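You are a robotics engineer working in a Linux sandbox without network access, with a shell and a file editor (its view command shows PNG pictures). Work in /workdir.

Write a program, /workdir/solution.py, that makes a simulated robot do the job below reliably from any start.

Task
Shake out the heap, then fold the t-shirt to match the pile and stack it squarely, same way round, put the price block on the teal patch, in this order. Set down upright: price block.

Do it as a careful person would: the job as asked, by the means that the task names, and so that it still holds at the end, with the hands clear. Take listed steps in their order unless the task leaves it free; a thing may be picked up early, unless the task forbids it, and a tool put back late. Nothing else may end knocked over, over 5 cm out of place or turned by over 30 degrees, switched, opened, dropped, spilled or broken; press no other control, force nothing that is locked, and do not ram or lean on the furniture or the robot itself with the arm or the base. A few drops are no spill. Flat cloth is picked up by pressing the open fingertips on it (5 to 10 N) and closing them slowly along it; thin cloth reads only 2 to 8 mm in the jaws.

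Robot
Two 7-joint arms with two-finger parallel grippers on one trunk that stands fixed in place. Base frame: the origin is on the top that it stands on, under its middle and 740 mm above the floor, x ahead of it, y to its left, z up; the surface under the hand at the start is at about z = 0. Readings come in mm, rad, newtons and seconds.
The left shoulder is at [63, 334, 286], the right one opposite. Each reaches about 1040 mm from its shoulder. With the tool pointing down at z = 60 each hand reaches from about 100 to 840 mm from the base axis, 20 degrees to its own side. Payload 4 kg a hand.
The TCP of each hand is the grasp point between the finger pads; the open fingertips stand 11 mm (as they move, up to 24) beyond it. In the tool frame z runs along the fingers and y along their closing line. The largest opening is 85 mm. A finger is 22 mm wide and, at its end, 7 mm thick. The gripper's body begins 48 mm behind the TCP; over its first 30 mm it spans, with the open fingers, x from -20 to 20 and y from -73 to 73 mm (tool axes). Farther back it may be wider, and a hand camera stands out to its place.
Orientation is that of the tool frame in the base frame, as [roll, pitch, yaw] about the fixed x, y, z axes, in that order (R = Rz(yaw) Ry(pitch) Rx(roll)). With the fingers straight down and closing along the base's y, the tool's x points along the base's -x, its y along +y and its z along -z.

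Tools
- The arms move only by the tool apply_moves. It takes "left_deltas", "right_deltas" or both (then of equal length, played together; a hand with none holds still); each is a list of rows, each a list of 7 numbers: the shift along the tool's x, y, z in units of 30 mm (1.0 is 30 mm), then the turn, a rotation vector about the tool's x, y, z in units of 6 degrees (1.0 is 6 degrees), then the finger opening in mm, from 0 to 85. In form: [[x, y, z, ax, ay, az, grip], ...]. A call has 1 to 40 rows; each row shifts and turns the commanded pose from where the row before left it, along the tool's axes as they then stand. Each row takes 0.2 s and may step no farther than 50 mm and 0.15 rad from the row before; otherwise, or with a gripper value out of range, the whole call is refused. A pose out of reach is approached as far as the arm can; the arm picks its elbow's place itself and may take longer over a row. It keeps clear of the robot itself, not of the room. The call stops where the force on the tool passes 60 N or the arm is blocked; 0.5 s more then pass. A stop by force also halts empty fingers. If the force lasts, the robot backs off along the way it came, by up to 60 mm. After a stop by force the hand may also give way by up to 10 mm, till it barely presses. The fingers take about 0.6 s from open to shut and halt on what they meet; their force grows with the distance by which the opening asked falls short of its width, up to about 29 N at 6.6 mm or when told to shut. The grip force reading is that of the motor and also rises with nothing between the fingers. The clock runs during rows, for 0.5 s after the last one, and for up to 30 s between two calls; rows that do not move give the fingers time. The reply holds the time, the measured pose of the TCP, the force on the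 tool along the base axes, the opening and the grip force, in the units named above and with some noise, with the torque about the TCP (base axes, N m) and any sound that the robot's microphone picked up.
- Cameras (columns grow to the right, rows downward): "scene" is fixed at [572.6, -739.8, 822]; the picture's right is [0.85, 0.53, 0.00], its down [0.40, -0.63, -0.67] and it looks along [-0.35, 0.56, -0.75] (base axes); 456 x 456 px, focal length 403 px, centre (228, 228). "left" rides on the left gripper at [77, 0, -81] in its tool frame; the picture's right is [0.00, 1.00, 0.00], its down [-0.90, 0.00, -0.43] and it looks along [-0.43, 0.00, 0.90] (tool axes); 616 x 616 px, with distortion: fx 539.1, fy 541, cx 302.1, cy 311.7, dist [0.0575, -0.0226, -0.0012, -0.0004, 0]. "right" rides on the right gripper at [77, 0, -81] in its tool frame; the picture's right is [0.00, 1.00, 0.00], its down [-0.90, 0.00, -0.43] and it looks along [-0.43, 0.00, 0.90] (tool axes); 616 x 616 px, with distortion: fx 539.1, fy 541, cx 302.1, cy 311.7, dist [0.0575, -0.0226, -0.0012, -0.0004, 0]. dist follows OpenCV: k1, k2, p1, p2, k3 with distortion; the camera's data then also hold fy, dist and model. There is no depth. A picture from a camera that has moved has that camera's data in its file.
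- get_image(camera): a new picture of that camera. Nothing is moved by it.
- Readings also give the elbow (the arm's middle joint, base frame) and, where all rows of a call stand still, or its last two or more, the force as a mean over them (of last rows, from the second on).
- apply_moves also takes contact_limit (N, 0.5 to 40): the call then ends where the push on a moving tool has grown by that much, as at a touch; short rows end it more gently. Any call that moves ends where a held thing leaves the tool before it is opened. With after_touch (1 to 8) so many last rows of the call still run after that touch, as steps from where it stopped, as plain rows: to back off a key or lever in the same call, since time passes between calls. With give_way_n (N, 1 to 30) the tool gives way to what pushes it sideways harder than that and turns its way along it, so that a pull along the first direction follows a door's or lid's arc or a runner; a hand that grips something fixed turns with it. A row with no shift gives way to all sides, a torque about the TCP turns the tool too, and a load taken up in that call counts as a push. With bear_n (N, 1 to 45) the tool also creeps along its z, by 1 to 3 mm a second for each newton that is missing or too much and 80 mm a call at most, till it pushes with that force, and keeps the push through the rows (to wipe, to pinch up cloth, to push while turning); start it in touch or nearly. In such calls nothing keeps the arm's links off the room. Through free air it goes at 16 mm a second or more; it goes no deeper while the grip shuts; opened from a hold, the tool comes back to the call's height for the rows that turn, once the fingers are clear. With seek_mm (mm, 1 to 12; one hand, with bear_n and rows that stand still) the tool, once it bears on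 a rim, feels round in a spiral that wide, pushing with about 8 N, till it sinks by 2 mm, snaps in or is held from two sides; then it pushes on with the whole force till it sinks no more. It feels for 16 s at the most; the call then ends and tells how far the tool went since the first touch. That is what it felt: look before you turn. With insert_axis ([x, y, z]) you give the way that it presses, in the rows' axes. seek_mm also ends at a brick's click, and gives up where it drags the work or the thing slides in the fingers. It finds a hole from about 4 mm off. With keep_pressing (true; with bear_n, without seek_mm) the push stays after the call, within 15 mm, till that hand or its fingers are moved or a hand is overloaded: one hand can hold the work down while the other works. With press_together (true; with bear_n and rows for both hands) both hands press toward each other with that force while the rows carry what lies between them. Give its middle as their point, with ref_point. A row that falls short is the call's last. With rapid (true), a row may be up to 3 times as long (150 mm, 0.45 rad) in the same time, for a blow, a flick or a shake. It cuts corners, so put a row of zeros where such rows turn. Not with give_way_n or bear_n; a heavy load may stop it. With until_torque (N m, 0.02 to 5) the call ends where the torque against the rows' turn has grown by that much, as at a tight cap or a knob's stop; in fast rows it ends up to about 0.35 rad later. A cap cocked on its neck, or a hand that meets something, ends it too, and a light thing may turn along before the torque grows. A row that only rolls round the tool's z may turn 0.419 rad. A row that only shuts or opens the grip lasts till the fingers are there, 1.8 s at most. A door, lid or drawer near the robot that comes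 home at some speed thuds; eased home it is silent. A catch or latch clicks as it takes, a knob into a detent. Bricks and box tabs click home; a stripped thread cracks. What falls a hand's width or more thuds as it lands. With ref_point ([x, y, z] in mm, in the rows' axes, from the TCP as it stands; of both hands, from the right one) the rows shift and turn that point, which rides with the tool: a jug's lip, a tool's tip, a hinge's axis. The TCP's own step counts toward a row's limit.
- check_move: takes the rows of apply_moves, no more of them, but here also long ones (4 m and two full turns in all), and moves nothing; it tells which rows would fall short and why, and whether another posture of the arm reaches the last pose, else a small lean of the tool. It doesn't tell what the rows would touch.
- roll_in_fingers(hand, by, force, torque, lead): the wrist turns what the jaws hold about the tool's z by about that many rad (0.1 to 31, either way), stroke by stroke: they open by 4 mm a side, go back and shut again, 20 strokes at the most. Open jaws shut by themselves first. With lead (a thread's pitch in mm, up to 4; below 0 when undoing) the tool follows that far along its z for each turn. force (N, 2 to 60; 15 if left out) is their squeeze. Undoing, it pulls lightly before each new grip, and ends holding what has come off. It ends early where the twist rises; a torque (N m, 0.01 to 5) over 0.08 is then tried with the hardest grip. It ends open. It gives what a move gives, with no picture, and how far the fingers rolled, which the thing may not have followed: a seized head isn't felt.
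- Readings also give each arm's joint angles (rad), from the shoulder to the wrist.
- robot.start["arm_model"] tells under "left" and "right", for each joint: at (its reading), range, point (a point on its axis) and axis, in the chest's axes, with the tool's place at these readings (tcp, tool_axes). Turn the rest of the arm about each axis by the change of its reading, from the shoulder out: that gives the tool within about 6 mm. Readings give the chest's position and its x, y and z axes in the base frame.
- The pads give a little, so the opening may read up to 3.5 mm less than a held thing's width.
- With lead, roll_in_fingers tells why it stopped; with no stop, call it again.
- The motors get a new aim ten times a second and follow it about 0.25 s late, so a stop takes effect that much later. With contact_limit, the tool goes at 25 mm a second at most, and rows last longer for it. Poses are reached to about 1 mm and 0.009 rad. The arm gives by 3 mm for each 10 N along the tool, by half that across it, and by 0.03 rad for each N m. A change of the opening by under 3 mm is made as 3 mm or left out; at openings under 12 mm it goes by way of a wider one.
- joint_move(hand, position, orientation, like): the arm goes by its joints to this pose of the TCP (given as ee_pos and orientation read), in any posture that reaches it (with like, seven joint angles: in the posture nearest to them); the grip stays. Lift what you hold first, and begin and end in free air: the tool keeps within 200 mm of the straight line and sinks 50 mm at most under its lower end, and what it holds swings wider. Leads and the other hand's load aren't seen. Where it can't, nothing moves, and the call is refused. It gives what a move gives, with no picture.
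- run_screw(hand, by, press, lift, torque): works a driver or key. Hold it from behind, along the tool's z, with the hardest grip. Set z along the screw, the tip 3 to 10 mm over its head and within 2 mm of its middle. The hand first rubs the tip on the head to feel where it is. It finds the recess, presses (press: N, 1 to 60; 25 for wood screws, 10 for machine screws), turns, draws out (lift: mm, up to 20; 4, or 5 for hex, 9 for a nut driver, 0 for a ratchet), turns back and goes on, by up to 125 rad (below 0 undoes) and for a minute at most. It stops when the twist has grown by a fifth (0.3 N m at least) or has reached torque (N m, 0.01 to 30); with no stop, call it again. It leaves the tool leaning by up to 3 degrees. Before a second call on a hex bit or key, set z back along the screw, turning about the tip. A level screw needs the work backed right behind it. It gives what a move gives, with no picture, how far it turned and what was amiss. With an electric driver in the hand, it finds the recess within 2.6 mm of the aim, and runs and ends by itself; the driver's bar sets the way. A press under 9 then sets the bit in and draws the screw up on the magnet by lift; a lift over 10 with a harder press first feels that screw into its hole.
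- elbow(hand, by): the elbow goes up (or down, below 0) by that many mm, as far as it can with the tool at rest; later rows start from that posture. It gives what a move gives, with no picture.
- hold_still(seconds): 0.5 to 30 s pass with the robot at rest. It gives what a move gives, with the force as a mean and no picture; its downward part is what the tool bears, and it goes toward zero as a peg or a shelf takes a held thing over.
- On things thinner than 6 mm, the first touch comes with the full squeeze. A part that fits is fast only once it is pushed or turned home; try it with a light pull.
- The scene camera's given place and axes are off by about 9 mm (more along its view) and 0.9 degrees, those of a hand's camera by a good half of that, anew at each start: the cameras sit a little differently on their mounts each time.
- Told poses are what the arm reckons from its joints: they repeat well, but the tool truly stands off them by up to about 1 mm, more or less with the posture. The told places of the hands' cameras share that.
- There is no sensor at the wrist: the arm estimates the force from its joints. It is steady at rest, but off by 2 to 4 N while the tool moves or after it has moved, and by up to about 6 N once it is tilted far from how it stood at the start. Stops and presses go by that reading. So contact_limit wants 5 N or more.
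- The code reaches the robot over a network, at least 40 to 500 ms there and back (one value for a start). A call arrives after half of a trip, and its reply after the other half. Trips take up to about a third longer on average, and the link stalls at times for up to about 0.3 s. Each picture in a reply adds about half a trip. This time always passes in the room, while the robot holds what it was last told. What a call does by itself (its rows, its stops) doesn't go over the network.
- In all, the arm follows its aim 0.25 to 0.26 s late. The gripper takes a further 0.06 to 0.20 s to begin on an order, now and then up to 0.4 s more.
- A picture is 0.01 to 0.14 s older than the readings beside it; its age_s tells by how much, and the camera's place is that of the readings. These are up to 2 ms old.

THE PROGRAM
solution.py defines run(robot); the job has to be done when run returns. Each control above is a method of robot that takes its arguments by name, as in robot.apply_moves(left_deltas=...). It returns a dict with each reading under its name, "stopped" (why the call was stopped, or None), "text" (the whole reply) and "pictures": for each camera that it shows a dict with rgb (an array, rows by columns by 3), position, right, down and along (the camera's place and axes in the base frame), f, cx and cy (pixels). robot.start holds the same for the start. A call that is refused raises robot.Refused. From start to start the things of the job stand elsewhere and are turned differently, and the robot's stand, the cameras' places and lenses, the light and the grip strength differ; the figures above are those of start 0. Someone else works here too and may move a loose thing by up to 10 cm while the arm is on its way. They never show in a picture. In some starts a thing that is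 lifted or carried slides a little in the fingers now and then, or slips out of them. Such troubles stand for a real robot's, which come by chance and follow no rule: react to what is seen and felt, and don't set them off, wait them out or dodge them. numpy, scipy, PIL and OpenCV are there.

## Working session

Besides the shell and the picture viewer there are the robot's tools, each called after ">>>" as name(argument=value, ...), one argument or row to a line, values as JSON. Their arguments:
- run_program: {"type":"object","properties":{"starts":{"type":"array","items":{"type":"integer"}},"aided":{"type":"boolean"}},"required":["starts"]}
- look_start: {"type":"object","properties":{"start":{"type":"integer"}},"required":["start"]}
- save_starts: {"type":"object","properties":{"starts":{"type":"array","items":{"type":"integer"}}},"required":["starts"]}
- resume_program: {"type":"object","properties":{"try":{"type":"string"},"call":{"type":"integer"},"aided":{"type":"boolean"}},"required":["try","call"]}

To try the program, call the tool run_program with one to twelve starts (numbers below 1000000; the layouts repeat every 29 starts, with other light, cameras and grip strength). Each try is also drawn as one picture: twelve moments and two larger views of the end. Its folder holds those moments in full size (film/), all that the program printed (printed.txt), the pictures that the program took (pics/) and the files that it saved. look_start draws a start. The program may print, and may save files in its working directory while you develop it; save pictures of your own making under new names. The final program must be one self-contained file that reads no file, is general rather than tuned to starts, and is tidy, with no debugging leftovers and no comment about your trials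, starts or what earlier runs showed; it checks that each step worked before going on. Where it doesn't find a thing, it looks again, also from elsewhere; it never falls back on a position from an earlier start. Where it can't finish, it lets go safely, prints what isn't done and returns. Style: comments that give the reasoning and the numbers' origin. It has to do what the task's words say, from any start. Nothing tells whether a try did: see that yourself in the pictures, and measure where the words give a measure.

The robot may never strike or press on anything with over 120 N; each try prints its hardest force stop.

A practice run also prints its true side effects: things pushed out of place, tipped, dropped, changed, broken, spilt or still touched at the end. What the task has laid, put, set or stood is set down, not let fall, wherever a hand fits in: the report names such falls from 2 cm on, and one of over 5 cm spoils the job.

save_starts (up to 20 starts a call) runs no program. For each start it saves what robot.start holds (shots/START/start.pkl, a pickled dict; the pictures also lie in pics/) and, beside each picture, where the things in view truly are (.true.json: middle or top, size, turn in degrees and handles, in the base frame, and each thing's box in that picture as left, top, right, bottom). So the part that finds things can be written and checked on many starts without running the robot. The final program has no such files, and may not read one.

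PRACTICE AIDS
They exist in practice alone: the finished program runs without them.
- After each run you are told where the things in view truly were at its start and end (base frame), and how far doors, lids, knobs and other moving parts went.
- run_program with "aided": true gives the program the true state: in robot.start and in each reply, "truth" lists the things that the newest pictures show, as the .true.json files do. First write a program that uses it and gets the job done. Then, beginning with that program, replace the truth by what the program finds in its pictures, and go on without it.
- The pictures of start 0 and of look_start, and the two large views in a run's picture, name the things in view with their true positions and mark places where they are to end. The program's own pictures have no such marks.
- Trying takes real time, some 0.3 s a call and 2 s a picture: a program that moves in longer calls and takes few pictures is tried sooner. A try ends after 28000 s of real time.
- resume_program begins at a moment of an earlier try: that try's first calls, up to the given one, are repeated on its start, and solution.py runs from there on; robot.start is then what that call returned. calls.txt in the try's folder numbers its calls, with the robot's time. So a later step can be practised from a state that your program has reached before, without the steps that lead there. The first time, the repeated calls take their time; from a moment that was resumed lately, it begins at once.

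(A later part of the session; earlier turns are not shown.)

```bash
cd /workdir; sed -n 1,420p solution.py
```

```text
"""Shake out a t-shirt, fold it like those on the pile, stack it, and set the price block.

1. Survey: the hand cameras find the pile, the teal patch and a free spot, and are calibrated on the patch.
2. Shake out: the shirt is hung from its tips, shaken and laid down until it lies open, face down.
3. Fold: both sides go onto the back, to the pile's width, and the hem goes up to the shoulders.
4. Stack: the packet is turned over onto the pile and measured; if it isn't neat, it is folded again.
5. The price block is set on the patch.

Lengths are mm and angles degrees, in the base frame, unless said otherwise.
"""
import contextlib
import functools
import itertools

import cv2
import numpy as np
from scipy import ndimage, optimize
from scipy.spatial.transform import Rotation
from scipy.stats import theilslopes

BODY_WIDTH, BODY_LENGTH = 320.0, 415.0  # the flat shirt, from seam to seam and from hem to shoulders


# ---------------------------------------------------------------------------
# Moving the hands
#
# A pose is [x, y, z, yaw, lean_x, lean_y]. At yaw 0 the fingers close along y
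# and the hand's camera is on the robot's side. The lean is the horizontal
# direction toward which the fingers point, times their angle from straight down.
# ---------------------------------------------------------------------------

HANDS = ("left", "right")
OTHER = {"left": "right", "right": "left"}
SHOULDER = {"left": np.array([60.0, 330, 286]), "right": np.array([60.0, -330, 286])}
UPPER_ARM, FOREARM, WRIST_TO_TCP = 421.0, 314.0, 310.0  # from robot.start["arm_model"]
TIP = 24.0  # nearly shut fingertips stand this far beyond the TCP
CAMERA_PLACE = np.array([77.0, 0, -81])
CAMERA_LOOK = np.array([-0.267, 0, 0.964])  # 10 degrees above the picture's middle, clear of the fingers
LEANS = np.array([(a, b) for a in range(-81, 82, 3) for b in range(-81, 82, 3) if np.hypot(a, b) <= 81], float)
# Balls that enclose the wrist's wide housing, the gripper, the cameras and lastly the fingers:
# x, y, z in the tool frame, and radius.
HAND_BALLS = np.array([(0, 0, -308, 68), (0, 0, -245, 48), (0, 0, -190, 48), (0, 0, -140, 46), (0, 0, -95, 43),
                       (0, 40, -55, 26), (0, -40, -55, 26), (78, 0, -88, 29), (55, 0, -165, 46),
                       (0, 16, -5, 20), (0, -16, -5, 20)], float)
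# The post and the arms' feet: x, y, radius and height.
PILLARS = np.array([(0, 0, 35, 2000), (60, 330, 50, 360), (60, -330, 50, 360)], float)


class Trouble(Exception):
    """A step did not go as planned; things have to be looked at afresh."""


class Hopeless(Exception):
    """Trying again is of no use."""


def unit(v):
    v = np.asarray(v, float)
    return v / max(np.linalg.norm(v), 1e-9)


def heading(degrees):
    return np.array([np.cos(np.radians(degrees)), np.sin(np.radians(degrees))])


def bearing(v):
    return float(np.degrees(np.arctan2(v[1], v[0])))


def left_of(v):
    return np.array([-v[1], v[0]])


def shifted(pose, x=0.0, y=0.0, z=0.0):
    return np.array(pose, float) + [x, y, z, 0, 0, 0]


def tool_axes(yaw, leans):
    """The tool's axes as columns, for one lean or for many."""
    leans, (c, s) = np.radians(leans), heading(yaw)
    tilt = Rotation.from_rotvec(np.stack([leans[..., 1], -leans[..., 0], 0 * leans[..., 0]], -1))
    return tilt.as_matrix() @ np.array([[-c, -s, 0], [-s, c, 0], [0, 0, -1]])


def pointing(leans):
    """The fingers' direction, for one lean or for many."""
    leans = np.radians(leans)
    angle = np.linalg.norm(leans, axis=-1, keepdims=True)
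    return np.concatenate([leans * np.sinc(angle / np.pi), -np.cos(angle)], -1)


def arm_angles(wrist):
    """How steeply upper arm and forearm rise (rad) with the elbow up, for a wrist seen from the shoulder."""
    span = np.linalg.norm(wrist, axis=-1)
    rise = np.arcsin(wrist[..., 2] / span)

    def corner(near, far):
        return np.arccos(np.clip((span ** 2 + near ** 2 - far ** 2) / (2 * span * near), -1, 1))

    return rise + corner(UPPER_ARM, FOREARM), rise - corner(FOREARM, UPPER_ARM)


def arm_balls(hand, pose):
    """Balls (x, y, z, radius) that enclose the whole arm; its links are some 100 mm thick."""
    shoulder, wrist = SHOULDER[hand], pose[:3] - WRIST_TO_TCP * pointing(pose[4:])
    upper, _ = arm_angles(wrist - shoulder)
    elbow = shoulder + UPPER_ARM * np.r_[unit((wrist - shoulder)[:2]) * np.cos(upper), np.sin(upper)]
    links = np.vstack([np.linspace(shoulder, elbow, 8), np.linspace(elbow, wrist, 6)])
    return np.vstack([np.c_[links, np.full(len(links), 56.0)],
                      np.c_[pose[:3] + HAND_BALLS[:, :3] @ tool_axes(pose[3], pose[4:]).T, HAND_BALLS[:, 3]]])


def room_between(a, b):
    return (np.linalg.norm(a[:, None, :3] - b[:, :3], axis=-1) - a[:, None, 3] - b[:, 3]).min()


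def gap(poses):
    return room_between(*(arm_balls(hand, poses[hand]) for hand in HANDS))


def best_together(choices, start=None):
    """Of each hand's (cost, pose) choices, the cheapest that leave 25 mm between the arms,
    and 15 mm on the straight way there if the poses to start from are given."""
    choices = {hand: sorted(found, key=lambda choice: choice[0])[:150] for hand, found in choices.items()}
    if len(choices) == 1:
        return {hand: found[0][1] for hand, found in choices.items()}
    rooms = {0: 25}  # by the share of the way that is still to go
    if start is not None:
        rooms.update(dict.fromkeys((0.5, 0.25, 0.75), min(15, gap(start))))

    @functools.cache
    def balls(hand, i, to_go):
        pose = choices[hand][i][1]
        return arm_balls(hand, pose + to_go * (start[hand] - pose) if to_go else pose)

    left, right = choices["left"], choices["right"]
    costs = np.add.outer([cost for cost, _ in left], [cost for cost, _ in right])
    for i, j in zip(*np.unravel_index(np.argsort(costs, axis=None), costs.shape)):
        if all(room_between(balls("left", i, to_go), balls("right", j, to_go)) > room for to_go, room in rooms.items()):
            return {"left": left[i][1], "right": right[j][1]}
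    raise Trouble("the hands cannot come that close together")


class Arms:
    """Finds poses that the arms can take, turns way points into rows and plays them."""

    def __init__(self, robot):
        self.robot = robot
        self.forward = np.array([1.0, 0])  # across the table, away from the wall behind it
        self.pose, self.reading = {}, robot.start  # as last measured
        self.grip = dict.fromkeys(HANDS, 85.0)  # as last ordered
        self._take(robot.start)
        self.rows, self.end = [], dict(self.pose)  # what is queued, and where that ends

    def _take(self, reply):
        self.reading = reply
        for hand in HANDS:
            axes = Rotation.from_euler("xyz", reply[hand + "_orientation"]).as_matrix()
            lean = unit(axes[:2, 2]) * np.degrees(np.arccos(np.clip(-axes[2, 2], -1, 1)))
            yaw = -bearing((tool_axes(0, lean).T @ axes)[:2, 0])
            # The last joint stops where the camera faces the shoulder, so yaws run from -50 to 310.
            self.pose[hand] = np.array([*reply[hand + "_ee_pos"], (yaw + 50) % 360 - 50, *lean])

    def width(self, hand):
        return self.reading[hand + "_gripper_width"]

    # ----- poses

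    def strain(self, hand, places, yaw, leans):
        """By how much (roughly mm) each pose lies outside the arm's easy range, elbow up."""
        axes = tool_axes(yaw, leans)
        fingers = axes[..., 2]
        wrist = places - WRIST_TO_TCP * fingers - SHOULDER[hand]
        span, out = np.linalg.norm(wrist, axis=-1), np.linalg.norm(wrist[..., :2], axis=-1) + 1e-6
        upper, fore = arm_angles(wrist)
        along = (wrist * fingers)[..., :2].sum(-1) / out * np.cos(fore) + fingers[..., 2] * np.sin(fore)
        bend = np.degrees(np.arccos(np.clip(along, -1, 1)))
        roll = yaw - 180 - np.degrees(np.arctan2(wrist[..., 1], wrist[..., 0]))
        # The elbow's range allows a span of 243 to 735 mm; the wrist bends by 117 degrees and rolls by
        # 175. With the upper arm upright two shoulder joints line up, and the elbow drifts sideways.
        over = [span - 712, 258 - span, 4 * (bend - 110), 2 * (np.abs(roll) - 150), 2 * (np.degrees(upper) - 78)]
        # Walls may stand right behind the arms' feet and to the left of them.
        balls = places[..., None, :] + HAND_BALLS[:, :3] @ np.swapaxes(axes, -1, -2)
        radii = HAND_BALLS[:, 3]
        for outward, room in ((-self.forward, 35), (left_of(self.forward), 95)):
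            over.append((balls[..., :2] @ outward + radii).max(-1) - (PILLARS[:, :2] @ outward).max() - room)
        for x, y, radius, height in PILLARS:
            beside = np.hypot(balls[..., 0] - x, balls[..., 1] - y) - radius
            over.append(22 + (radii - np.maximum(beside, balls[..., 2] - height)).max(-1))
        over.append(4 + (radii - balls[..., 2])[..., :-2].max(-1))  # only fingers may reach the table
        return np.maximum(over, 0).sum(0)

    def within_reach(self, hand, pose):
        """The pose with its lean changed as little as the arm needs."""
        pose = np.array(pose, float)
        if self.strain(hand, pose[:3], pose[3], pose[4:]) > 3:
            cost = 3 * self.strain(hand, pose[:3], pose[3], LEANS) + np.linalg.norm(LEANS - pose[4:], axis=1)
            pose[4:] = LEANS[np.argmin(cost)]
        return pose

    def view_pose(self, hand, target, distance, yaw, other):
        """A pose from which the hand's camera looks at the target as steeply as the arm allows,
        clear of the other hand's pose; from less far, if need be."""
        axes = tool_axes(yaw, LEANS)
        look, found = axes @ CAMERA_LOOK, []
        slant = np.degrees(np.arccos(np.clip(-look[:, 2], -1, 1)))
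        for nearer in (0, 30, 60, 100):
            places = target - (distance - nearer) * look - axes @ CAMERA_PLACE
            easy = (self.strain(hand, places, yaw, LEANS) < 3) & (places[:, 2] > 140) & (slant < 55)
            found += [(slant[i] + nearer / 6, np.array([*places[i], yaw, *LEANS[i]])) for i in np.flatnonzero(easy)]
        other = arm_balls(OTHER[hand], other)
        for _, pose in sorted(found, key=lambda choice: choice[0]):
            if room_between(arm_balls(hand, pose), other) > 60:
                return pose
        raise Trouble(f"the {hand} camera cannot get there")

    def tip_poses(self, hand, point, yaw, leans, count, favoured=0.0):
        """The few cheapest (cost, pose) that put the fingertips at the point. Strain weighs most,
        then the degrees from the favoured lean, then those from the present one."""
        places = point - TIP * pointing(leans)
        sizes = np.linalg.norm(leans, axis=1)
        places[:, 2] += 11 * np.sin(np.radians(sizes))  # a leaning finger, 22 mm wide, touches with a corner
        cost = (5 * self.strain(hand, places, yaw, leans) + np.linalg.norm(leans - favoured, axis=1)
                + 0.4 * np.linalg.norm(leans - self.end[hand][4:], axis=1))
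        return [(cost[i], np.array([*places[i], yaw, *leans[i]])) for i in np.argsort(cost)[:count]]

    def pinch_poses(self, hand, point, closing, strictness):
        """Choices for closing along a line. The tool may lean only about that line, or one fingertip
        would stay in the air; where that won't do, the line is turned."""
        found = []
        for yaw in range(60, 261, 8):
            off_line = abs((yaw - bearing(closing)) % 180 - 90)
            found += [(cost + strictness * off_line + 0.15 * abs(yaw - 135), pose) for cost, pose in
                      self.tip_poses(hand, point, yaw, np.arange(-48.0, 49, 4)[:, None] * heading(yaw), 10)]
        return found

    # ----- moves

    def to(self, goals, grip=None, step=48.0, turn=8.0, exact=False):
        """Queue a straight move; a row takes 0.2 s and may go 50 mm and 8.6 degrees.
        Unless exact, the tools lean on the way as the arms need."""
        grip = {} if grip is None else {hand: grip for hand in goals}

        def eased(poses):
            return poses if exact else {hand: self.within_reach(hand, pose) for hand, pose in poses.items()}

        def between(a, b):
            count = max([1] + [int(np.ceil(max(np.linalg.norm(b[h][:3] - a[h][:3]) / step,
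                                               np.linalg.norm(b[h][3:] - a[h][3:]) / turn))) for h in b])
            return [{h: a[h] + (b[h] - a[h]) * i / count for h in b} for i in range(1, count + 1)]

        rows, last = [], dict(self.end)
        for station in between(last, eased(goals)) if goals else ():
            for poses in between(last, eased(station)):
                if gap({**last, **poses}) < min(8, gap(last) - 2):
                    raise Trouble("the arms would meet")
                last = {**last, **poses}
                rows.append((last, grip, set(goals)))
        self.rows, self.end = self.rows + rows, last
        return self

    def fingers(self, hands, *openings):
        """Queue one row for each opening, with the hands at rest."""
        for opening in openings:
            self.rows.append((self.end, {hand: opening for hand in hands}, set(hands)))
        return self

    def forget(self):
        self.rows, self.end = [], dict(self.pose)

    def play(self, guarded=False, **options):
        """Run what is queued. Unless guarded, a stop or a pose not reached is trouble."""
        rows, calls = self.rows, int(np.ceil(len(self.rows) / 40))  # a call takes 40 rows
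        for k in range(calls):
            part = rows[k * len(rows) // calls:(k + 1) * len(rows) // calls]
            hands = set().union(*(row[2] for row in part))
            stopped = self._call(part, hands, options)["stopped"]
            if stopped and (not guarded or "left the tool" in stopped):
                raise Trouble(stopped)
            if stopped:
                break
            for hand in hands:
                if not guarded and np.linalg.norm(self.pose[hand][:3] - part[-1][0][hand][:3]) > 20:
                    raise Trouble(f"the {hand} hand fell short")

    def _call(self, part, hands, options):
        deltas, most = {}, 3 if options.get("rapid") else 1
        for hand in hands:
            pose, deltas[hand] = self.pose[hand], []
            place, axes = pose[:3], tool_axes(pose[3], pose[4:])
            for poses, grip, _ in part:
                pose, self.grip[hand] = poses[hand], float(grip.get(hand, self.grip[hand]))
                # Capped at a row's limits, in case the hand stands a little off the plan.
                shift = axes.T @ (pose[:3] - place)
                shift *= min(1, 49.5 * most / max(np.linalg.norm(shift), 1e-9))
                turn = Rotation.from_matrix(axes.T @ tool_axes(pose[3], pose[4:])).as_rotvec()
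                turn *= min(1, 0.148 * most / max(np.linalg.norm(turn), 1e-9))
                place, axes = place + axes @ shift, axes @ Rotation.from_rotvec(turn).as_matrix()
                deltas[hand].append([*(shift / 30).tolist(), *(np.degrees(turn) / 6).tolist(), self.grip[hand]])
        return self._order("apply_moves", **{hand + "_deltas": d for hand, d in deltas.items()}, **options)

    def _order(self, control, **arguments):
        try:
            self._take(getattr(self.robot, control)(**arguments))
        except self.robot.Refused as refusal:
            raise Trouble(f"{control} was refused: {refusal}") from None
        finally:
            self.forget()
        return self.reading

    def swing(self, hand, pose):
        """Go by the joints, into the plain elbow-up posture that the rows are planned for."""
        pose, side = self.within_reach(hand, pose), 1 if hand == "right" else -1
        azimuth = bearing(pose[:3] - WRIST_TO_TCP * pointing(pose[4:]) - SHOULDER[hand])
        like = np.radians([side * azimuth, 25, 0, 75, 0, 75, side * (pose[3] - azimuth - 180)])
        angles = Rotation.from_matrix(tool_axes(pose[3], pose[4:])).as_euler("xyz")
        self._order("joint_move", hand=hand, position=pose[:3].tolist(),
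                    orientation=angles.tolist(), like=like.tolist())

    def raise_elbows(self):
        """Over many moves an elbow sinks sideways, toward a wall or the other arm."""
        for hand in HANDS:
            wrist = self.pose[hand][:3] - WRIST_TO_TCP * pointing(self.pose[hand][4:]) - SHOULDER[hand]
            elbow = np.array(self.reading[hand + "_elbow"]) - SHOULDER[hand]
            sunk = UPPER_ARM * np.sin(arm_angles(wrist)[0]) - elbow[2]
            if abs(elbow[:2] @ left_of(unit(wrist[:2]))) > 45 and sunk > 10:
                self._order("elbow", hand=hand, by=float(sunk))


# ---------------------------------------------------------------------------
# Seeing
#
# Pictures are redrawn as maps of a level plane: rows run along x, columns along y.
# ---------------------------------------------------------------------------

CELL = 2.0
MAP_CORNER, MAP_SHAPE = np.array([-160.0, -1060.0]), (560, 860)
MAP_XY = MAP_CORNER + CELL * np.moveaxis(np.indices(MAP_SHAPE), 0, -1)


def project(picture, points):
    offset = np.asarray(points, float) - picture["position"]
    depth = np.maximum(offset @ picture["along"], 1e-3)
    x, y = offset @ picture["right"] / depth, offset @ picture["down"] / depth
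    k1, k2, p1, p2, _ = picture.get("dist", (0, 0, 0, 0, 0))
    r2 = np.minimum(x * x + y * y, 1.2)  # the lens model only holds within the picture
    gain = 1 + k1 * r2 + k2 * r2 * r2
    x, y = (x * gain + 2 * p1 * x * y + p2 * (r2 + 2 * x * x),
            y * gain + p1 * (r2 + 2 * y * y) + 2 * p2 * x * y)
    return np.stack([picture["cx"] + picture["f"] * x,
                     picture["cy"] + picture.get("fy", picture["f"]) * y], -1)


def disc(radius):
    size = 2 * int(round(radius / CELL)) + 1
    return cv2.getStructuringElement(cv2.MORPH_ELLIPSE, (size, size))


def morph(mask, operation, radius):
    return cv2.morphologyEx(mask.astype(np.uint8), operation, disc(radius)) > 0


def distance_to(mask):
    return np.minimum(cv2.distanceTransform((~mask).astype(np.uint8), cv2.DIST_L2, 5), 1000) * CELL


def grown(mask, radius):
    return distance_to(mask) <= radius


def blobs(mask, least_area):
    """The connected parts of at least that many square mm, the largest first."""
    count, labels, stats, _ = cv2.connectedComponentsWithStats(mask.astype(np.uint8))
    order = 1 + np.argsort(-stats[1:count, cv2.CC_STAT_AREA])
    return [labels == i for i in order if stats[i, cv2.CC_STAT_AREA] * CELL ** 2 >= least_area]


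def area(mask):
    return np.count_nonzero(mask) * CELL ** 2


def middle(mask):
    return MAP_XY[mask].mean(0)


def outline(mask):
    contours, _ = cv2.findContours(mask.astype(np.uint8), cv2.RETR_EXTERNAL, cv2.CHAIN_APPROX_NONE)
    return MAP_CORNER + CELL * max(contours, key=len)[:, 0, ::-1]


def polygon(corners):
    mask = np.zeros(MAP_SHAPE, np.uint8)
    cv2.fillPoly(mask, [np.round((np.asarray(corners) - MAP_CORNER) / CELL)[:, ::-1].astype(np.int32)], 1)
    return mask > 0


def hull_of(points):
    return polygon(cv2.convexHull(np.asarray(points, np.float32))[:, 0])


def value_at(layer, points):
    index = np.round((np.asarray(points) - MAP_CORNER) / CELL).astype(int)
    return layer[np.clip(index[..., 0], 0, MAP_SHAPE[0] - 1), np.clip(index[..., 1], 0, MAP_SHAPE[1] - 1)]


class View:
    """One picture as a map at a height, with its colours told apart.

    Colours are the logarithms of red/green and green/blue, less those of the grey table in the
    same camera, which takes out light and colour cast. In these terms the shirts are
    (0.15, 0.65), the floor (0.2, 0.22), the board (0.31, 0.25), the price block (0.25, 0.35)
    and teal (-0.64, 0)."""

    def __init__(self, picture, grey=None, height=4.0):
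        self.picture, self.height = picture, height
        pixels = project(picture, np.dstack([MAP_XY, np.full(MAP_SHAPE, height)])).astype(np.float32)
        rgb = picture["rgb"].astype(np.float32)
        clear = np.ones(rgb.shape[:2], np.uint8)
        if "dist" in picture:  # the hand's own fingers are the dark parts low in the picture
            dark = rgb.max(2) < 0.55 * np.percentile(rgb[..., 1], 70)
```

```bash
cd /workdir; sed -n 420,850p solution.py
```

```text
            dark = rgb.max(2) < 0.55 * np.percentile(rgb[..., 1], 70)
            dark[:int(0.57 * len(dark))] = False
            dark = cv2.morphologyEx(dark.astype(np.uint8), cv2.MORPH_OPEN, np.ones((7, 7), np.uint8))
            _, labels = cv2.connectedComponents(dark)
            for label in set(labels[-1]) - {0}:
                hull = cv2.convexHull(cv2.findNonZero((labels == label).astype(np.uint8)))
                cv2.fillPoly(clear, [hull], 0)
            clear = cv2.erode(clear, np.ones((9, 9), np.uint8))
        self.seen = cv2.remap(clear, pixels[..., 0], pixels[..., 1], cv2.INTER_NEAREST) > 0
        self.rgb = cv2.remap(cv2.GaussianBlur(rgb, (0, 0), 0.7), pixels[..., 0], pixels[..., 1], cv2.INTER_LINEAR)
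        logs = np.log(self.rgb + 4)
        colour = logs[..., :2] - logs[..., 1:]
        self.light = logs[..., 1]
        self.grey = self._table_colour(colour) if grey is None else grey
        red, yellow = np.moveaxis(colour - self.grey, -1, 0)
        self.table = self.seen & (np.hypot(red, yellow) < 0.11) & (self.rgb[..., 1] > 55)
        self.yellow = self.seen & (yellow > 0.3) & (yellow - 1.5 * red > 0.23) & (red > -0.2)
        self.teal = self.seen & (red < -0.3) & (self.rgb[..., 1] > 45)
        self.wood, self.yellowness = self.seen & ~self.yellow & (red > 0.13), yellow

    def _table_colour(self, colour):
        """The commonest pale colour within reach in front of the robot."""
        near = self.seen & (MAP_XY[..., 0] > 110) & (MAP_XY[..., 0] < 520) & (np.abs(MAP_XY[..., 1] + 100) < 600)
        pale = colour[near & (np.abs(colour - 0.1) < 0.25).all(-1) & (self.rgb[..., 1] > 70)]
        if len(pale) < 500:
            raise Trouble("the table is not in the picture")
        grey = np.median(pale, 0)
        for radius in (0.2, 0.1, 0.06):
            close = np.linalg.norm(pale - grey, axis=1) < radius
            grey = np.median(pale[close], 0) if close.any() else grey
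        return grey

    def whole(self, shape):
        """Whether no part of the shape is cut off by the picture's edge or a finger."""
        return area(grown(shape, 5) & ~self.seen) < 40

    def shadows(self, radius):
        """By what share lines narrower than twice this radius are darker than what lies beside them."""
        ungrained = cv2.GaussianBlur(self.light, (0, 0), 0.3 + radius / 20)
        return cv2.morphologyEx(ungrained, cv2.MORPH_BLACKHAT, disc(radius))

    def covered_by(self, corners, top):
        """The part of the map that a thing with this ground plan and height hides."""
        camera = self.picture["position"]
        raised = camera[:2] + (corners - camera[:2]) * (camera[2] - self.height) / (camera[2] - top)
        return hull_of(np.vstack([corners, raised]))

    def garments(self, leave_out=False):
        """Yellow things the size of a shirt, with their prints filled in."""
        cloth = morph(self.yellow & np.logical_not(leave_out), cv2.MORPH_OPEN, 2)
        printed = self.teal & grown(cloth, 25)
        found = []
        for part in blobs(morph(cloth, cv2.MORPH_CLOSE, 2), 4000):
            part = morph(part | (printed & hull_of(outline(part))), cv2.MORPH_CLOSE, 4)
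            found.append(ndimage.binary_fill_holes(part))
        return found


def find_hem(shape, light):
    """The two hem corners if the hem lies out in the open: a straight edge of the body's width,
    with straight sides square to it. Its stitching tells it from a fold."""
    points = outline(shape)
    corners = cv2.approxPolyDP(points.astype(np.float32), 9, True)[:, 0]
    inside = cv2.distanceTransform(shape.astype(np.uint8), cv2.DIST_L2, 5) * CELL
    outside = cv2.distanceTransform((~shape).astype(np.uint8), cv2.DIST_L2, 5) * CELL
    off_edge = np.maximum(inside, outside) - CELL
    best = None
    for a, b in itertools.permutations(corners, 2):
        length, along = np.linalg.norm(b - a), unit(b - a)
        inward = left_of(along)
        if not 0.84 * BODY_WIDTH < length < 1.06 * BODY_WIDTH or (middle(shape) - a) @ inward < 70:
            continue
        hem = a + np.linspace(0.03, 0.97, 40)[:, None] * (b - a)
        misfit = [value_at(off_edge, hem).max()]
        for corner in (a, b):
            misfit.append(min(value_at(off_edge, corner + np.linspace(10, 110, 12)[:, None]
                                       * heading(bearing(inward) + skew)).max() for skew in range(-15, 16, 5)))
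        if misfit[0] > 16 or max(misfit[1:]) > 12:  # more than the waviness of a loosely laid edge
            continue
        cost = sum(misfit) + 0.1 * abs(length - BODY_WIDTH) - 250 * stitching(inside, light, hem, inward)
        if best is None or cost < best[0]:
            best = cost, a, b
    return None if best is None else (best[1].astype(float), best[2].astype(float))


def stitching(inside, light, edge, inward):
    """How much darker than its surroundings the darkest line 10 to 24 mm within an edge is."""
    band = edge[4:-4, None] + np.arange(-12.0, 50, CELL)[:, None] * inward
    band = np.array([band + k * CELL * left_of(inward) for k in range(-2, 3)])
    depth, shade = value_at(inside, band), value_at(light, band)
    profile = np.array([np.median(shade[np.abs(depth - d) <= 1]) if (np.abs(depth - d) <= 1).any() else np.nan
                        for d in range(6, 32, 2)])
    return float(np.nan_to_num(np.nanmedian(profile) - np.nanmin(profile[2:10])))


def tip_of(shape, direction_score, inset=16.0):
    """Where to pinch the end of the cloth that scores highest, and the line across it."""
    points = outline(shape)
    end = points[np.argmax(direction_score(points))]
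    distance = np.linalg.norm(MAP_XY - end, axis=-1)
    outward = unit(end - middle(shape & (distance < 60)))
    near = shape & (distance < 1.7 * inset)
    return middle(near), left_of(outward)


def rectangle(shape):
    """Middle, direction of the long side, length and width."""
    centre, (a, b), angle = cv2.minAreaRect(outline(shape).astype(np.float32))
    return np.array(centre), heading(angle if a >= b else angle + 90), max(a, b), min(a, b)


def box(centre, along, length, width):
    return np.array([centre + i * length / 2 * along + j * width / 2 * left_of(along)
                     for i, j in ((1, 1), (-1, 1), (-1, -1), (1, -1))])


def find_pile(view):
    """Middle, direction from the collar to the fold, length and width of the top shirt:
    a full rectangle of about half the shirt's length, with the print showing."""
    for shape in view.garments():
        centre, along, length, width = rectangle(shape)
        printed = shape & view.teal
        if (view.whole(shape) and 190 < length < 265 and 150 < width < 215
                and area(shape) > 0.87 * length * width and area(printed) > 1000):
            # The chest print lies in the half away from the collar.
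            return centre, along * np.sign((middle(printed) - centre) @ along), length, width
    return None


def find_print(view, shape):
    """Where the teal part of the chest print lies, and the way from there to its brown part."""
    teal = morph(shape & view.teal, cv2.MORPH_OPEN, 2)
    brown = shape & ~view.yellow & ~grown(teal, 5) & grown(teal, 75) & (distance_to(~shape) > 5)
    for part in blobs(morph(brown, cv2.MORPH_OPEN, 2), 300):
        return middle(teal), bearing(middle(part) - middle(teal))
    return None


def find_patch(view):
    """Middle and long direction of the one teal thing that is a plain rectangle, 80 x 50 mm."""
    for shape in blobs(morph(view.teal, cv2.MORPH_OPEN, 2), 2500):
        _, along, length, width = rectangle(shape)
        if view.whole(shape) and 65 < length < 95 and 40 < width < 62 and area(shape) > 0.88 * length * width:
            return middle(shape), along
    return None


def find_patch_again(view, near):
    """The same once the block may stand on the patch and the stack may hide half its width:
    from all the teal that is no shirt's print, within 100 mm of where the patch was."""
    teal = morph(view.teal, cv2.MORPH_OPEN, 2) & (np.linalg.norm(MAP_XY - near, axis=-1) < 150)
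    for shape in view.garments():
        teal &= ~shape
    if area(teal) < 600:
        return None
    centre, along, length, width = rectangle(hull_of(MAP_XY[teal]))
    return (centre, along) if 68 < length < 95 and 24 < width < 62 else None


def find_block(view):
    """Middle, long direction and width of the block's top, 50 x 26 mm; from aside a flank shows too."""
    # Glare may pale the top to the board's hue, but that is less than half as bright.
    bright = view.light > np.percentile(view.light[view.seen], 70) - 0.45
    for tinted in (bright & (view.yellowness > 0.22), view.yellowness > 0.28):
        for shape in blobs(morph(view.wood & tinted, cv2.MORPH_OPEN, 4), 800):
            centre, along, length, width = rectangle(shape)
            if not (42 < length < 72 and 19 < width < 46 and area(shape) > 0.75 * length * width):
                continue
            around = grown(shape, 10) & ~shape  # neither a floor board nor the brown part of a print
            if view.whole(shape) and area(around & (view.yellow | view.wood & bright)) < 0.4 * area(around):
                return centre, along, width
    return None


def remounted(picture, error):
    """The picture with its camera shifted and turned, in its own axes, by the mount's error."""
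    axes = np.column_stack([picture[name] for name in ("right", "down", "along")])
    right, down, along = (axes @ Rotation.from_rotvec(np.radians(error[3:])).as_matrix()).T
    return {**picture, "position": picture["position"] + axes @ error[:3],
            "right": right, "down": down, "along": along}


def mount_error(sightings, height):
    """The error that makes all sightings of one point agree, given (picture, apparent place)."""
    def misfit(error):
        places = []
        for picture, place in sightings:
            true, ray = remounted(picture, error), np.array([*place, height]) - picture["position"]
            ray = sum(true[name] * (ray @ picture[name]) for name in ("right", "down", "along"))
            places.append((true["position"] + ray * (height - true["position"][2]) / ray[2])[:2])
        # A sighting is good to about 1 mm; mounts are off by about 6 mm and half a degree.
        return np.r_[(places - np.mean(places, 0)).ravel(), error[:3] / 6, error[3:] / 0.5]

    return optimize.least_squares(misfit, np.zeros(6), loss="soft_l1", f_scale=2).x


def straightness(along, out):
    """By how much an edge runs askew from end to end, and by how much its worst bump stands out of that line."""
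    slope = theilslopes(out, along).slope
    off_line = out - slope * along
    return abs(slope) * np.ptp(along), off_line.max() - np.percentile(off_line, 25)


def furthest(shape, direction, among=lambda points: True):
    """The point of the outline that lies furthest in a direction."""
    points = outline(shape)
    return points[np.argmax(np.where(among(points), points @ direction, -np.inf))]


class Body:
    """The spread shirt's own axes: up from the middle of the hem, and across to the left."""

    def __init__(self, shape, a, b):
        self.shape, self.width = shape, 0.0
        self.origin, self.up = (a + b) / 2, unit(left_of(b - a))
        for _ in range(2):  # the hem's corners may be curled, so go by the straight sides
            up, across = self.own(outline(shape)).T
            side, hem = (up > 50) & (up < 220) & (np.abs(across) > 100), (up < 50) & (np.abs(across) < 110)
            if min((side & (across > 0)).sum(), (side & (across < 0)).sum(), hem.sum()) < 30:
                break
            slope, left, right = np.linalg.lstsq(np.c_[up, across > 0, across < 0][side], across[side], rcond=None)[0]
            self.origin, self.width = self.place(np.median(up[hem]), (left + right) / 2), left - right
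            self.up = unit(self.up + slope * left_of(self.up))
        up, across = self.own(outline(shape)).T
        self.length = up[np.abs(across) < 100].max(initial=0)

    def own(self, points):
        return (points - self.origin) @ np.array([self.up, left_of(self.up)]).T

    def place(self, up, across):
        return self.origin + up * self.up + across * left_of(self.up)

    def wearers_left(self, view):
        """1 if the shirt lies face down, else -1. With the hem far and the shoulders flopped over
        the print, one can only try the way that keeps the arms uncrossed."""
        face_up = area(self.shape & view.teal) > 600 or (self.up[0] < -0.5 and not self.is_whole())
        return -1 if face_up else 1

    def hem_grips(self, view):
        """The hem's corners for the left and the right hand, so that the shirt comes to lie face down."""
        left = self.wearers_left(view) * left_of(self.up)
        return [(furthest(self.shape, outward - self.up, lambda points: self.own(points)[:, 0] < 130)
                 + 10 * self.up - 17 * outward, self.up) for outward in (left, -left)]

    def left_sleeve(self, view):
        """Shaken out afresh from this tip, the shirt ends face down."""
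        return tip_of(self.shape, lambda points: points @ (self.wearers_left(view) * left_of(self.up) + 0.6 * self.up))

    def is_whole(self):
        return (0.8 < self.width / BODY_WIDTH < 1.1 and self.length > 0.87 * BODY_LENGTH
                and area(self.shape) > 0.75 * BODY_WIDTH * BODY_LENGTH)

    def lies_open(self, view):
        """Square to the robot within 14 degrees, face down, at its full size and without a pleat."""
        up, across = np.moveaxis(self.own(MAP_XY), -1, 0)
        back = self.shape & (up > 40) & (up < 385) & (np.abs(across) < 105)  # clear of all seams
        return (self.up[0] > 0.97 and self.width > 0.945 * BODY_WIDTH and self.length > 0.98 * BODY_LENGTH
                and area(self.shape) > 0.93 * BODY_WIDTH * BODY_LENGTH and area(self.shape & view.teal) < 600
                and area(back & (view.shadows(14) > 0.25)) < 200)  # a mere ripple's shadow is paler

    def sleeve_flopped(self, view, side):
        """Whether a sleeve lies doubled back on top. It then reaches out some 210 mm instead of 250, and
        shows its cuff's shadows. One that is tucked under is plain, and comes free as it is folded."""
        up, across = np.moveaxis(self.own(MAP_XY), -1, 0)
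        reach = (side * across[self.shape]).max()
        end = self.shape & (up > 240) & (side * across > reach - 52) & (distance_to(~self.shape) > 17)
        return reach < 190 or (reach < 222 and end.any() and np.percentile(view.shadows(8)[end], 75) > 0.045)


# ---------------------------------------------------------------------------
# The job
# ---------------------------------------------------------------------------

PILE_TOP, BOARD_TOP, BLOCK_TOP = 46.0, 6.0, 34.0  # heights; the pile is two shirts on the board
PILE_RIM = 38.0  # the height at which the pile's top shirt is widest
PINCH_OPENING = 36.0  # gathers enough cloth to hold, yet leaves only a small pucker
PINCH_FORCE = 7.0  # N; flat cloth wants 5 to 10
LEAST_CLOTH = 0.8  # empty jaws read 0, a pinch of cloth 2 mm or more
CLEAR = 125.0  # a TCP this high keeps the fingertips above the heap, the pile and the block
# Where the left camera looks for a thing that is not where it was first sought.
LOOKOUTS = [(350, 80), (450, -50), (450, 230), (250, 250), (250, -50), (250, 420)]
# The same for the loose shirt, as steps ahead of the pile and to its left.
SHIRT_LOOKOUTS = [(-50, -620), (50, -380), (150, -650), (-200, -620), (-150, -300), (100, -150)]


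def hands_at(centre, forward, half):
    """A point for each hand, this far to its own side of the centre."""
    return {"left": centre + half * left_of(forward), "right": centre - half * left_of(forward)}


class Job:
    def __init__(self, robot):
        self.robot, self.arms = robot, Arms(robot)
        self.grey = {}  # the table's colour in each camera
        self.mount = {hand: np.zeros(6) for hand in HANDS}  # how each camera sits off its told place
        self.patch = self.pile = self.pile_print = None  # as their finders return them
        self.spot = self.edge = None  # where the hem's middle is to lie, and the x of the table's edge beyond
        self.shirt_at, self.been_on_pile = None, False
        self.rounds_left = 42  # of shaking out, for all attempts together; one takes six to twelve

    # ----- looking

    def rest(self, hand):
        """Where a hand waits: the left one ahead of its shoulder, the right one beyond the work."""
        forward = self.arms.forward
        if hand == "left":
            return np.array([*(SHOULDER[hand][:2] + 370 * forward), 330, 150 + bearing(forward), 0, 0])
        place = SHOULDER[hand][:2] + 370 * forward if self.spot is None else self.spot + [230, -330]
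        return np.array([*place, 330, 150, 0, 0])

    def travel(self, goals, opening=85.0):
        """Move empty hands through free air: together if they can, else one after the other."""
        arms = self.arms
        arms.to({h: shifted(arms.end[h], z=CLEAR - arms.end[h][2]) for h in goals if arms.end[h][2] < CLEAR - 10})
        try:
            arms.to(goals, opening).play()
        except Trouble:
            for hand, pose in goals.items():
                try:
                    arms.to({hand: pose}, opening).play()
                except Trouble:
                    arms.swing(hand, pose)
        arms.raise_elbows()

    def look(self, hand, target, distance=620.0, height=4.0, yaw=None):
        """Look down at the target, with the other hand out of the way."""
        yaw = {"left": 130.0, "right": 165.0}[hand] if yaw is None else yaw
        aside = self.arms.within_reach(OTHER[hand], self.rest(OTHER[hand]))
        self.travel({OTHER[hand]: aside,
                     hand: self.arms.view_pose(hand, np.array([*target, height]), distance, yaw, aside)})
        return self.snap(hand, height)

    def snap(self, hand, height):
        picture = self.robot.get_image(camera=hand)["pictures"][hand]
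        view = View(remounted(picture, self.mount[hand]), self.grey.get(hand), height)
        self.grey.setdefault(hand, view.grey)
        return view

    def seek(self, finder, what, height, first, distance):
        for target in [first] + LOOKOUTS:
            try:
                found = finder(self.look("left", target, distance, height))
            except Trouble:
                continue
            if found is not None:
                return found
        raise Trouble(f"the {what} is not to be seen")

    def loose_cloth(self, view):
        return view.garments(view.covered_by(self.around_pile(13), PILE_TOP + 4))

    def around_pile(self, margin):
        centre, along, length, width = self.pile
        return box(centre, along, length + 2 * margin, width + 2 * margin)

    def find_shirt(self, distance=660.0):
        """The loose shirt's shape, from a picture that shows all of it if there is such a one."""
        centre, along = self.pile[:2]
        targets = [self.shirt_at] + [centre + a * along + b * left_of(along) for a, b in SHIRT_LOOKOUTS]
        best, closer_looks = None, 0
        while targets:
            target = targets.pop(0)
            try:
                view = self.look("right", target + [0.09 * distance, 0], distance)  # the picture ends sooner ahead
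            except Trouble:
                continue
            shapes = self.loose_cloth(view)
            if shapes:
                best, cells = (shapes[0], view), MAP_XY[shapes[0]]
                self.shirt_at = (cells.min(0) + cells.max(0)) / 2
                off_aim = np.linalg.norm(self.shirt_at - target)
                if off_aim < (130 if view.whole(shapes[0]) else 25) or closer_looks == 2:
                    break
                targets, closer_looks = [self.shirt_at], closer_looks + 1
        if best is None:
            raise Trouble("the shirt is not to be seen")
        return best

    # ----- getting to know the table

    def survey(self):
        """The arms start in all sorts of postures, and the pile tells how the table stands."""
        arms = self.arms
        arms.swing("left", arms.view_pose("left", np.array([*LOOKOUTS[0], 0]), 620, 130, arms.pose["right"]))
        pile = find_pile(self.snap("left", PILE_RIM))
        if pile is not None:
            arms.forward = pile[1]
        arms.swing("right", self.rest("right"))
        patch, _ = self.seek(find_patch, "teal patch", BOARD_TOP, LOOKOUTS[0] if pile is None else pile[0], 620)
        self.calibrate("left", patch)
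        self.patch = self.seek(find_patch, "teal patch", BOARD_TOP, patch, 420)
        self.pile = self.seek(find_pile, "pile", PILE_RIM, patch - 130 * arms.forward, 480)
        arms.forward = self.pile[1]
        self.calibrate("right", patch)
        self.measure_pile()
        self.choose_spot()

    def calibrate(self, hand, patch):
        """Sight the patch from near and far, from two sides and in several parts of the picture."""
        sightings = []
        for yaw, distance, aside in ((110, 560, 150), (110, 560, -150), (110, 300, 0),
                                     (230, 300, 0), (230, 560, -150), (230, 560, 150)):
            try:
                view = self.look(hand, patch + aside * heading(yaw + 90), distance, BOARD_TOP, yaw)
            except Trouble:
                continue
            found = find_patch(view)
            if found:
                sightings.append((view.picture, found[0]))
        if len(sightings) >= 3:
            self.mount[hand] = mount_error(sightings, BOARD_TOP)

    def choose_spot(self):
        """Find where the spread shirt fits, its hem toward the robot and near to both arms."""
        free, seen = np.zeros(MAP_SHAPE, bool), np.zeros(MAP_SHAPE, bool)
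        centre, along = self.pile[:2]
        for step in (250, 560):
            self.shirt_at = centre + 50 * along - step * left_of(along)
            view = self.look("right", self.shirt_at, 660)
            free, seen = free | view.table, seen | view.seen
            for shape in self.loose_cloth(view)[:1]:
                free, self.shirt_at = free | grown(shape, 8), middle(shape)
        free = morph(free, cv2.MORPH_CLOSE, 6)
        # With its sleeves the shirt needs 540 mm across. Lying on the board or the pile is worse than
        # overhanging the table's edge, and the hem can be no nearer than x = 136 for the arms' feet.
        near_pile = grown(polygon(self.around_pile(0)), 125)
        total = cv2.integral(np.where(free, 0, np.where(seen, 1, 0.2)) * np.where(near_pile, 4, 1)) * CELL ** 2
        best = None
        for x, y in itertools.product(range(136, 400, 4), range(-560, -40, 4)):
            corners = np.array([[x - 10, y - 270], [x + BODY_LENGTH - 10, y + 270]])
            (i0, j0), (i1, j1) = ((corners - MAP_CORNER) / CELL).astype(int)
```

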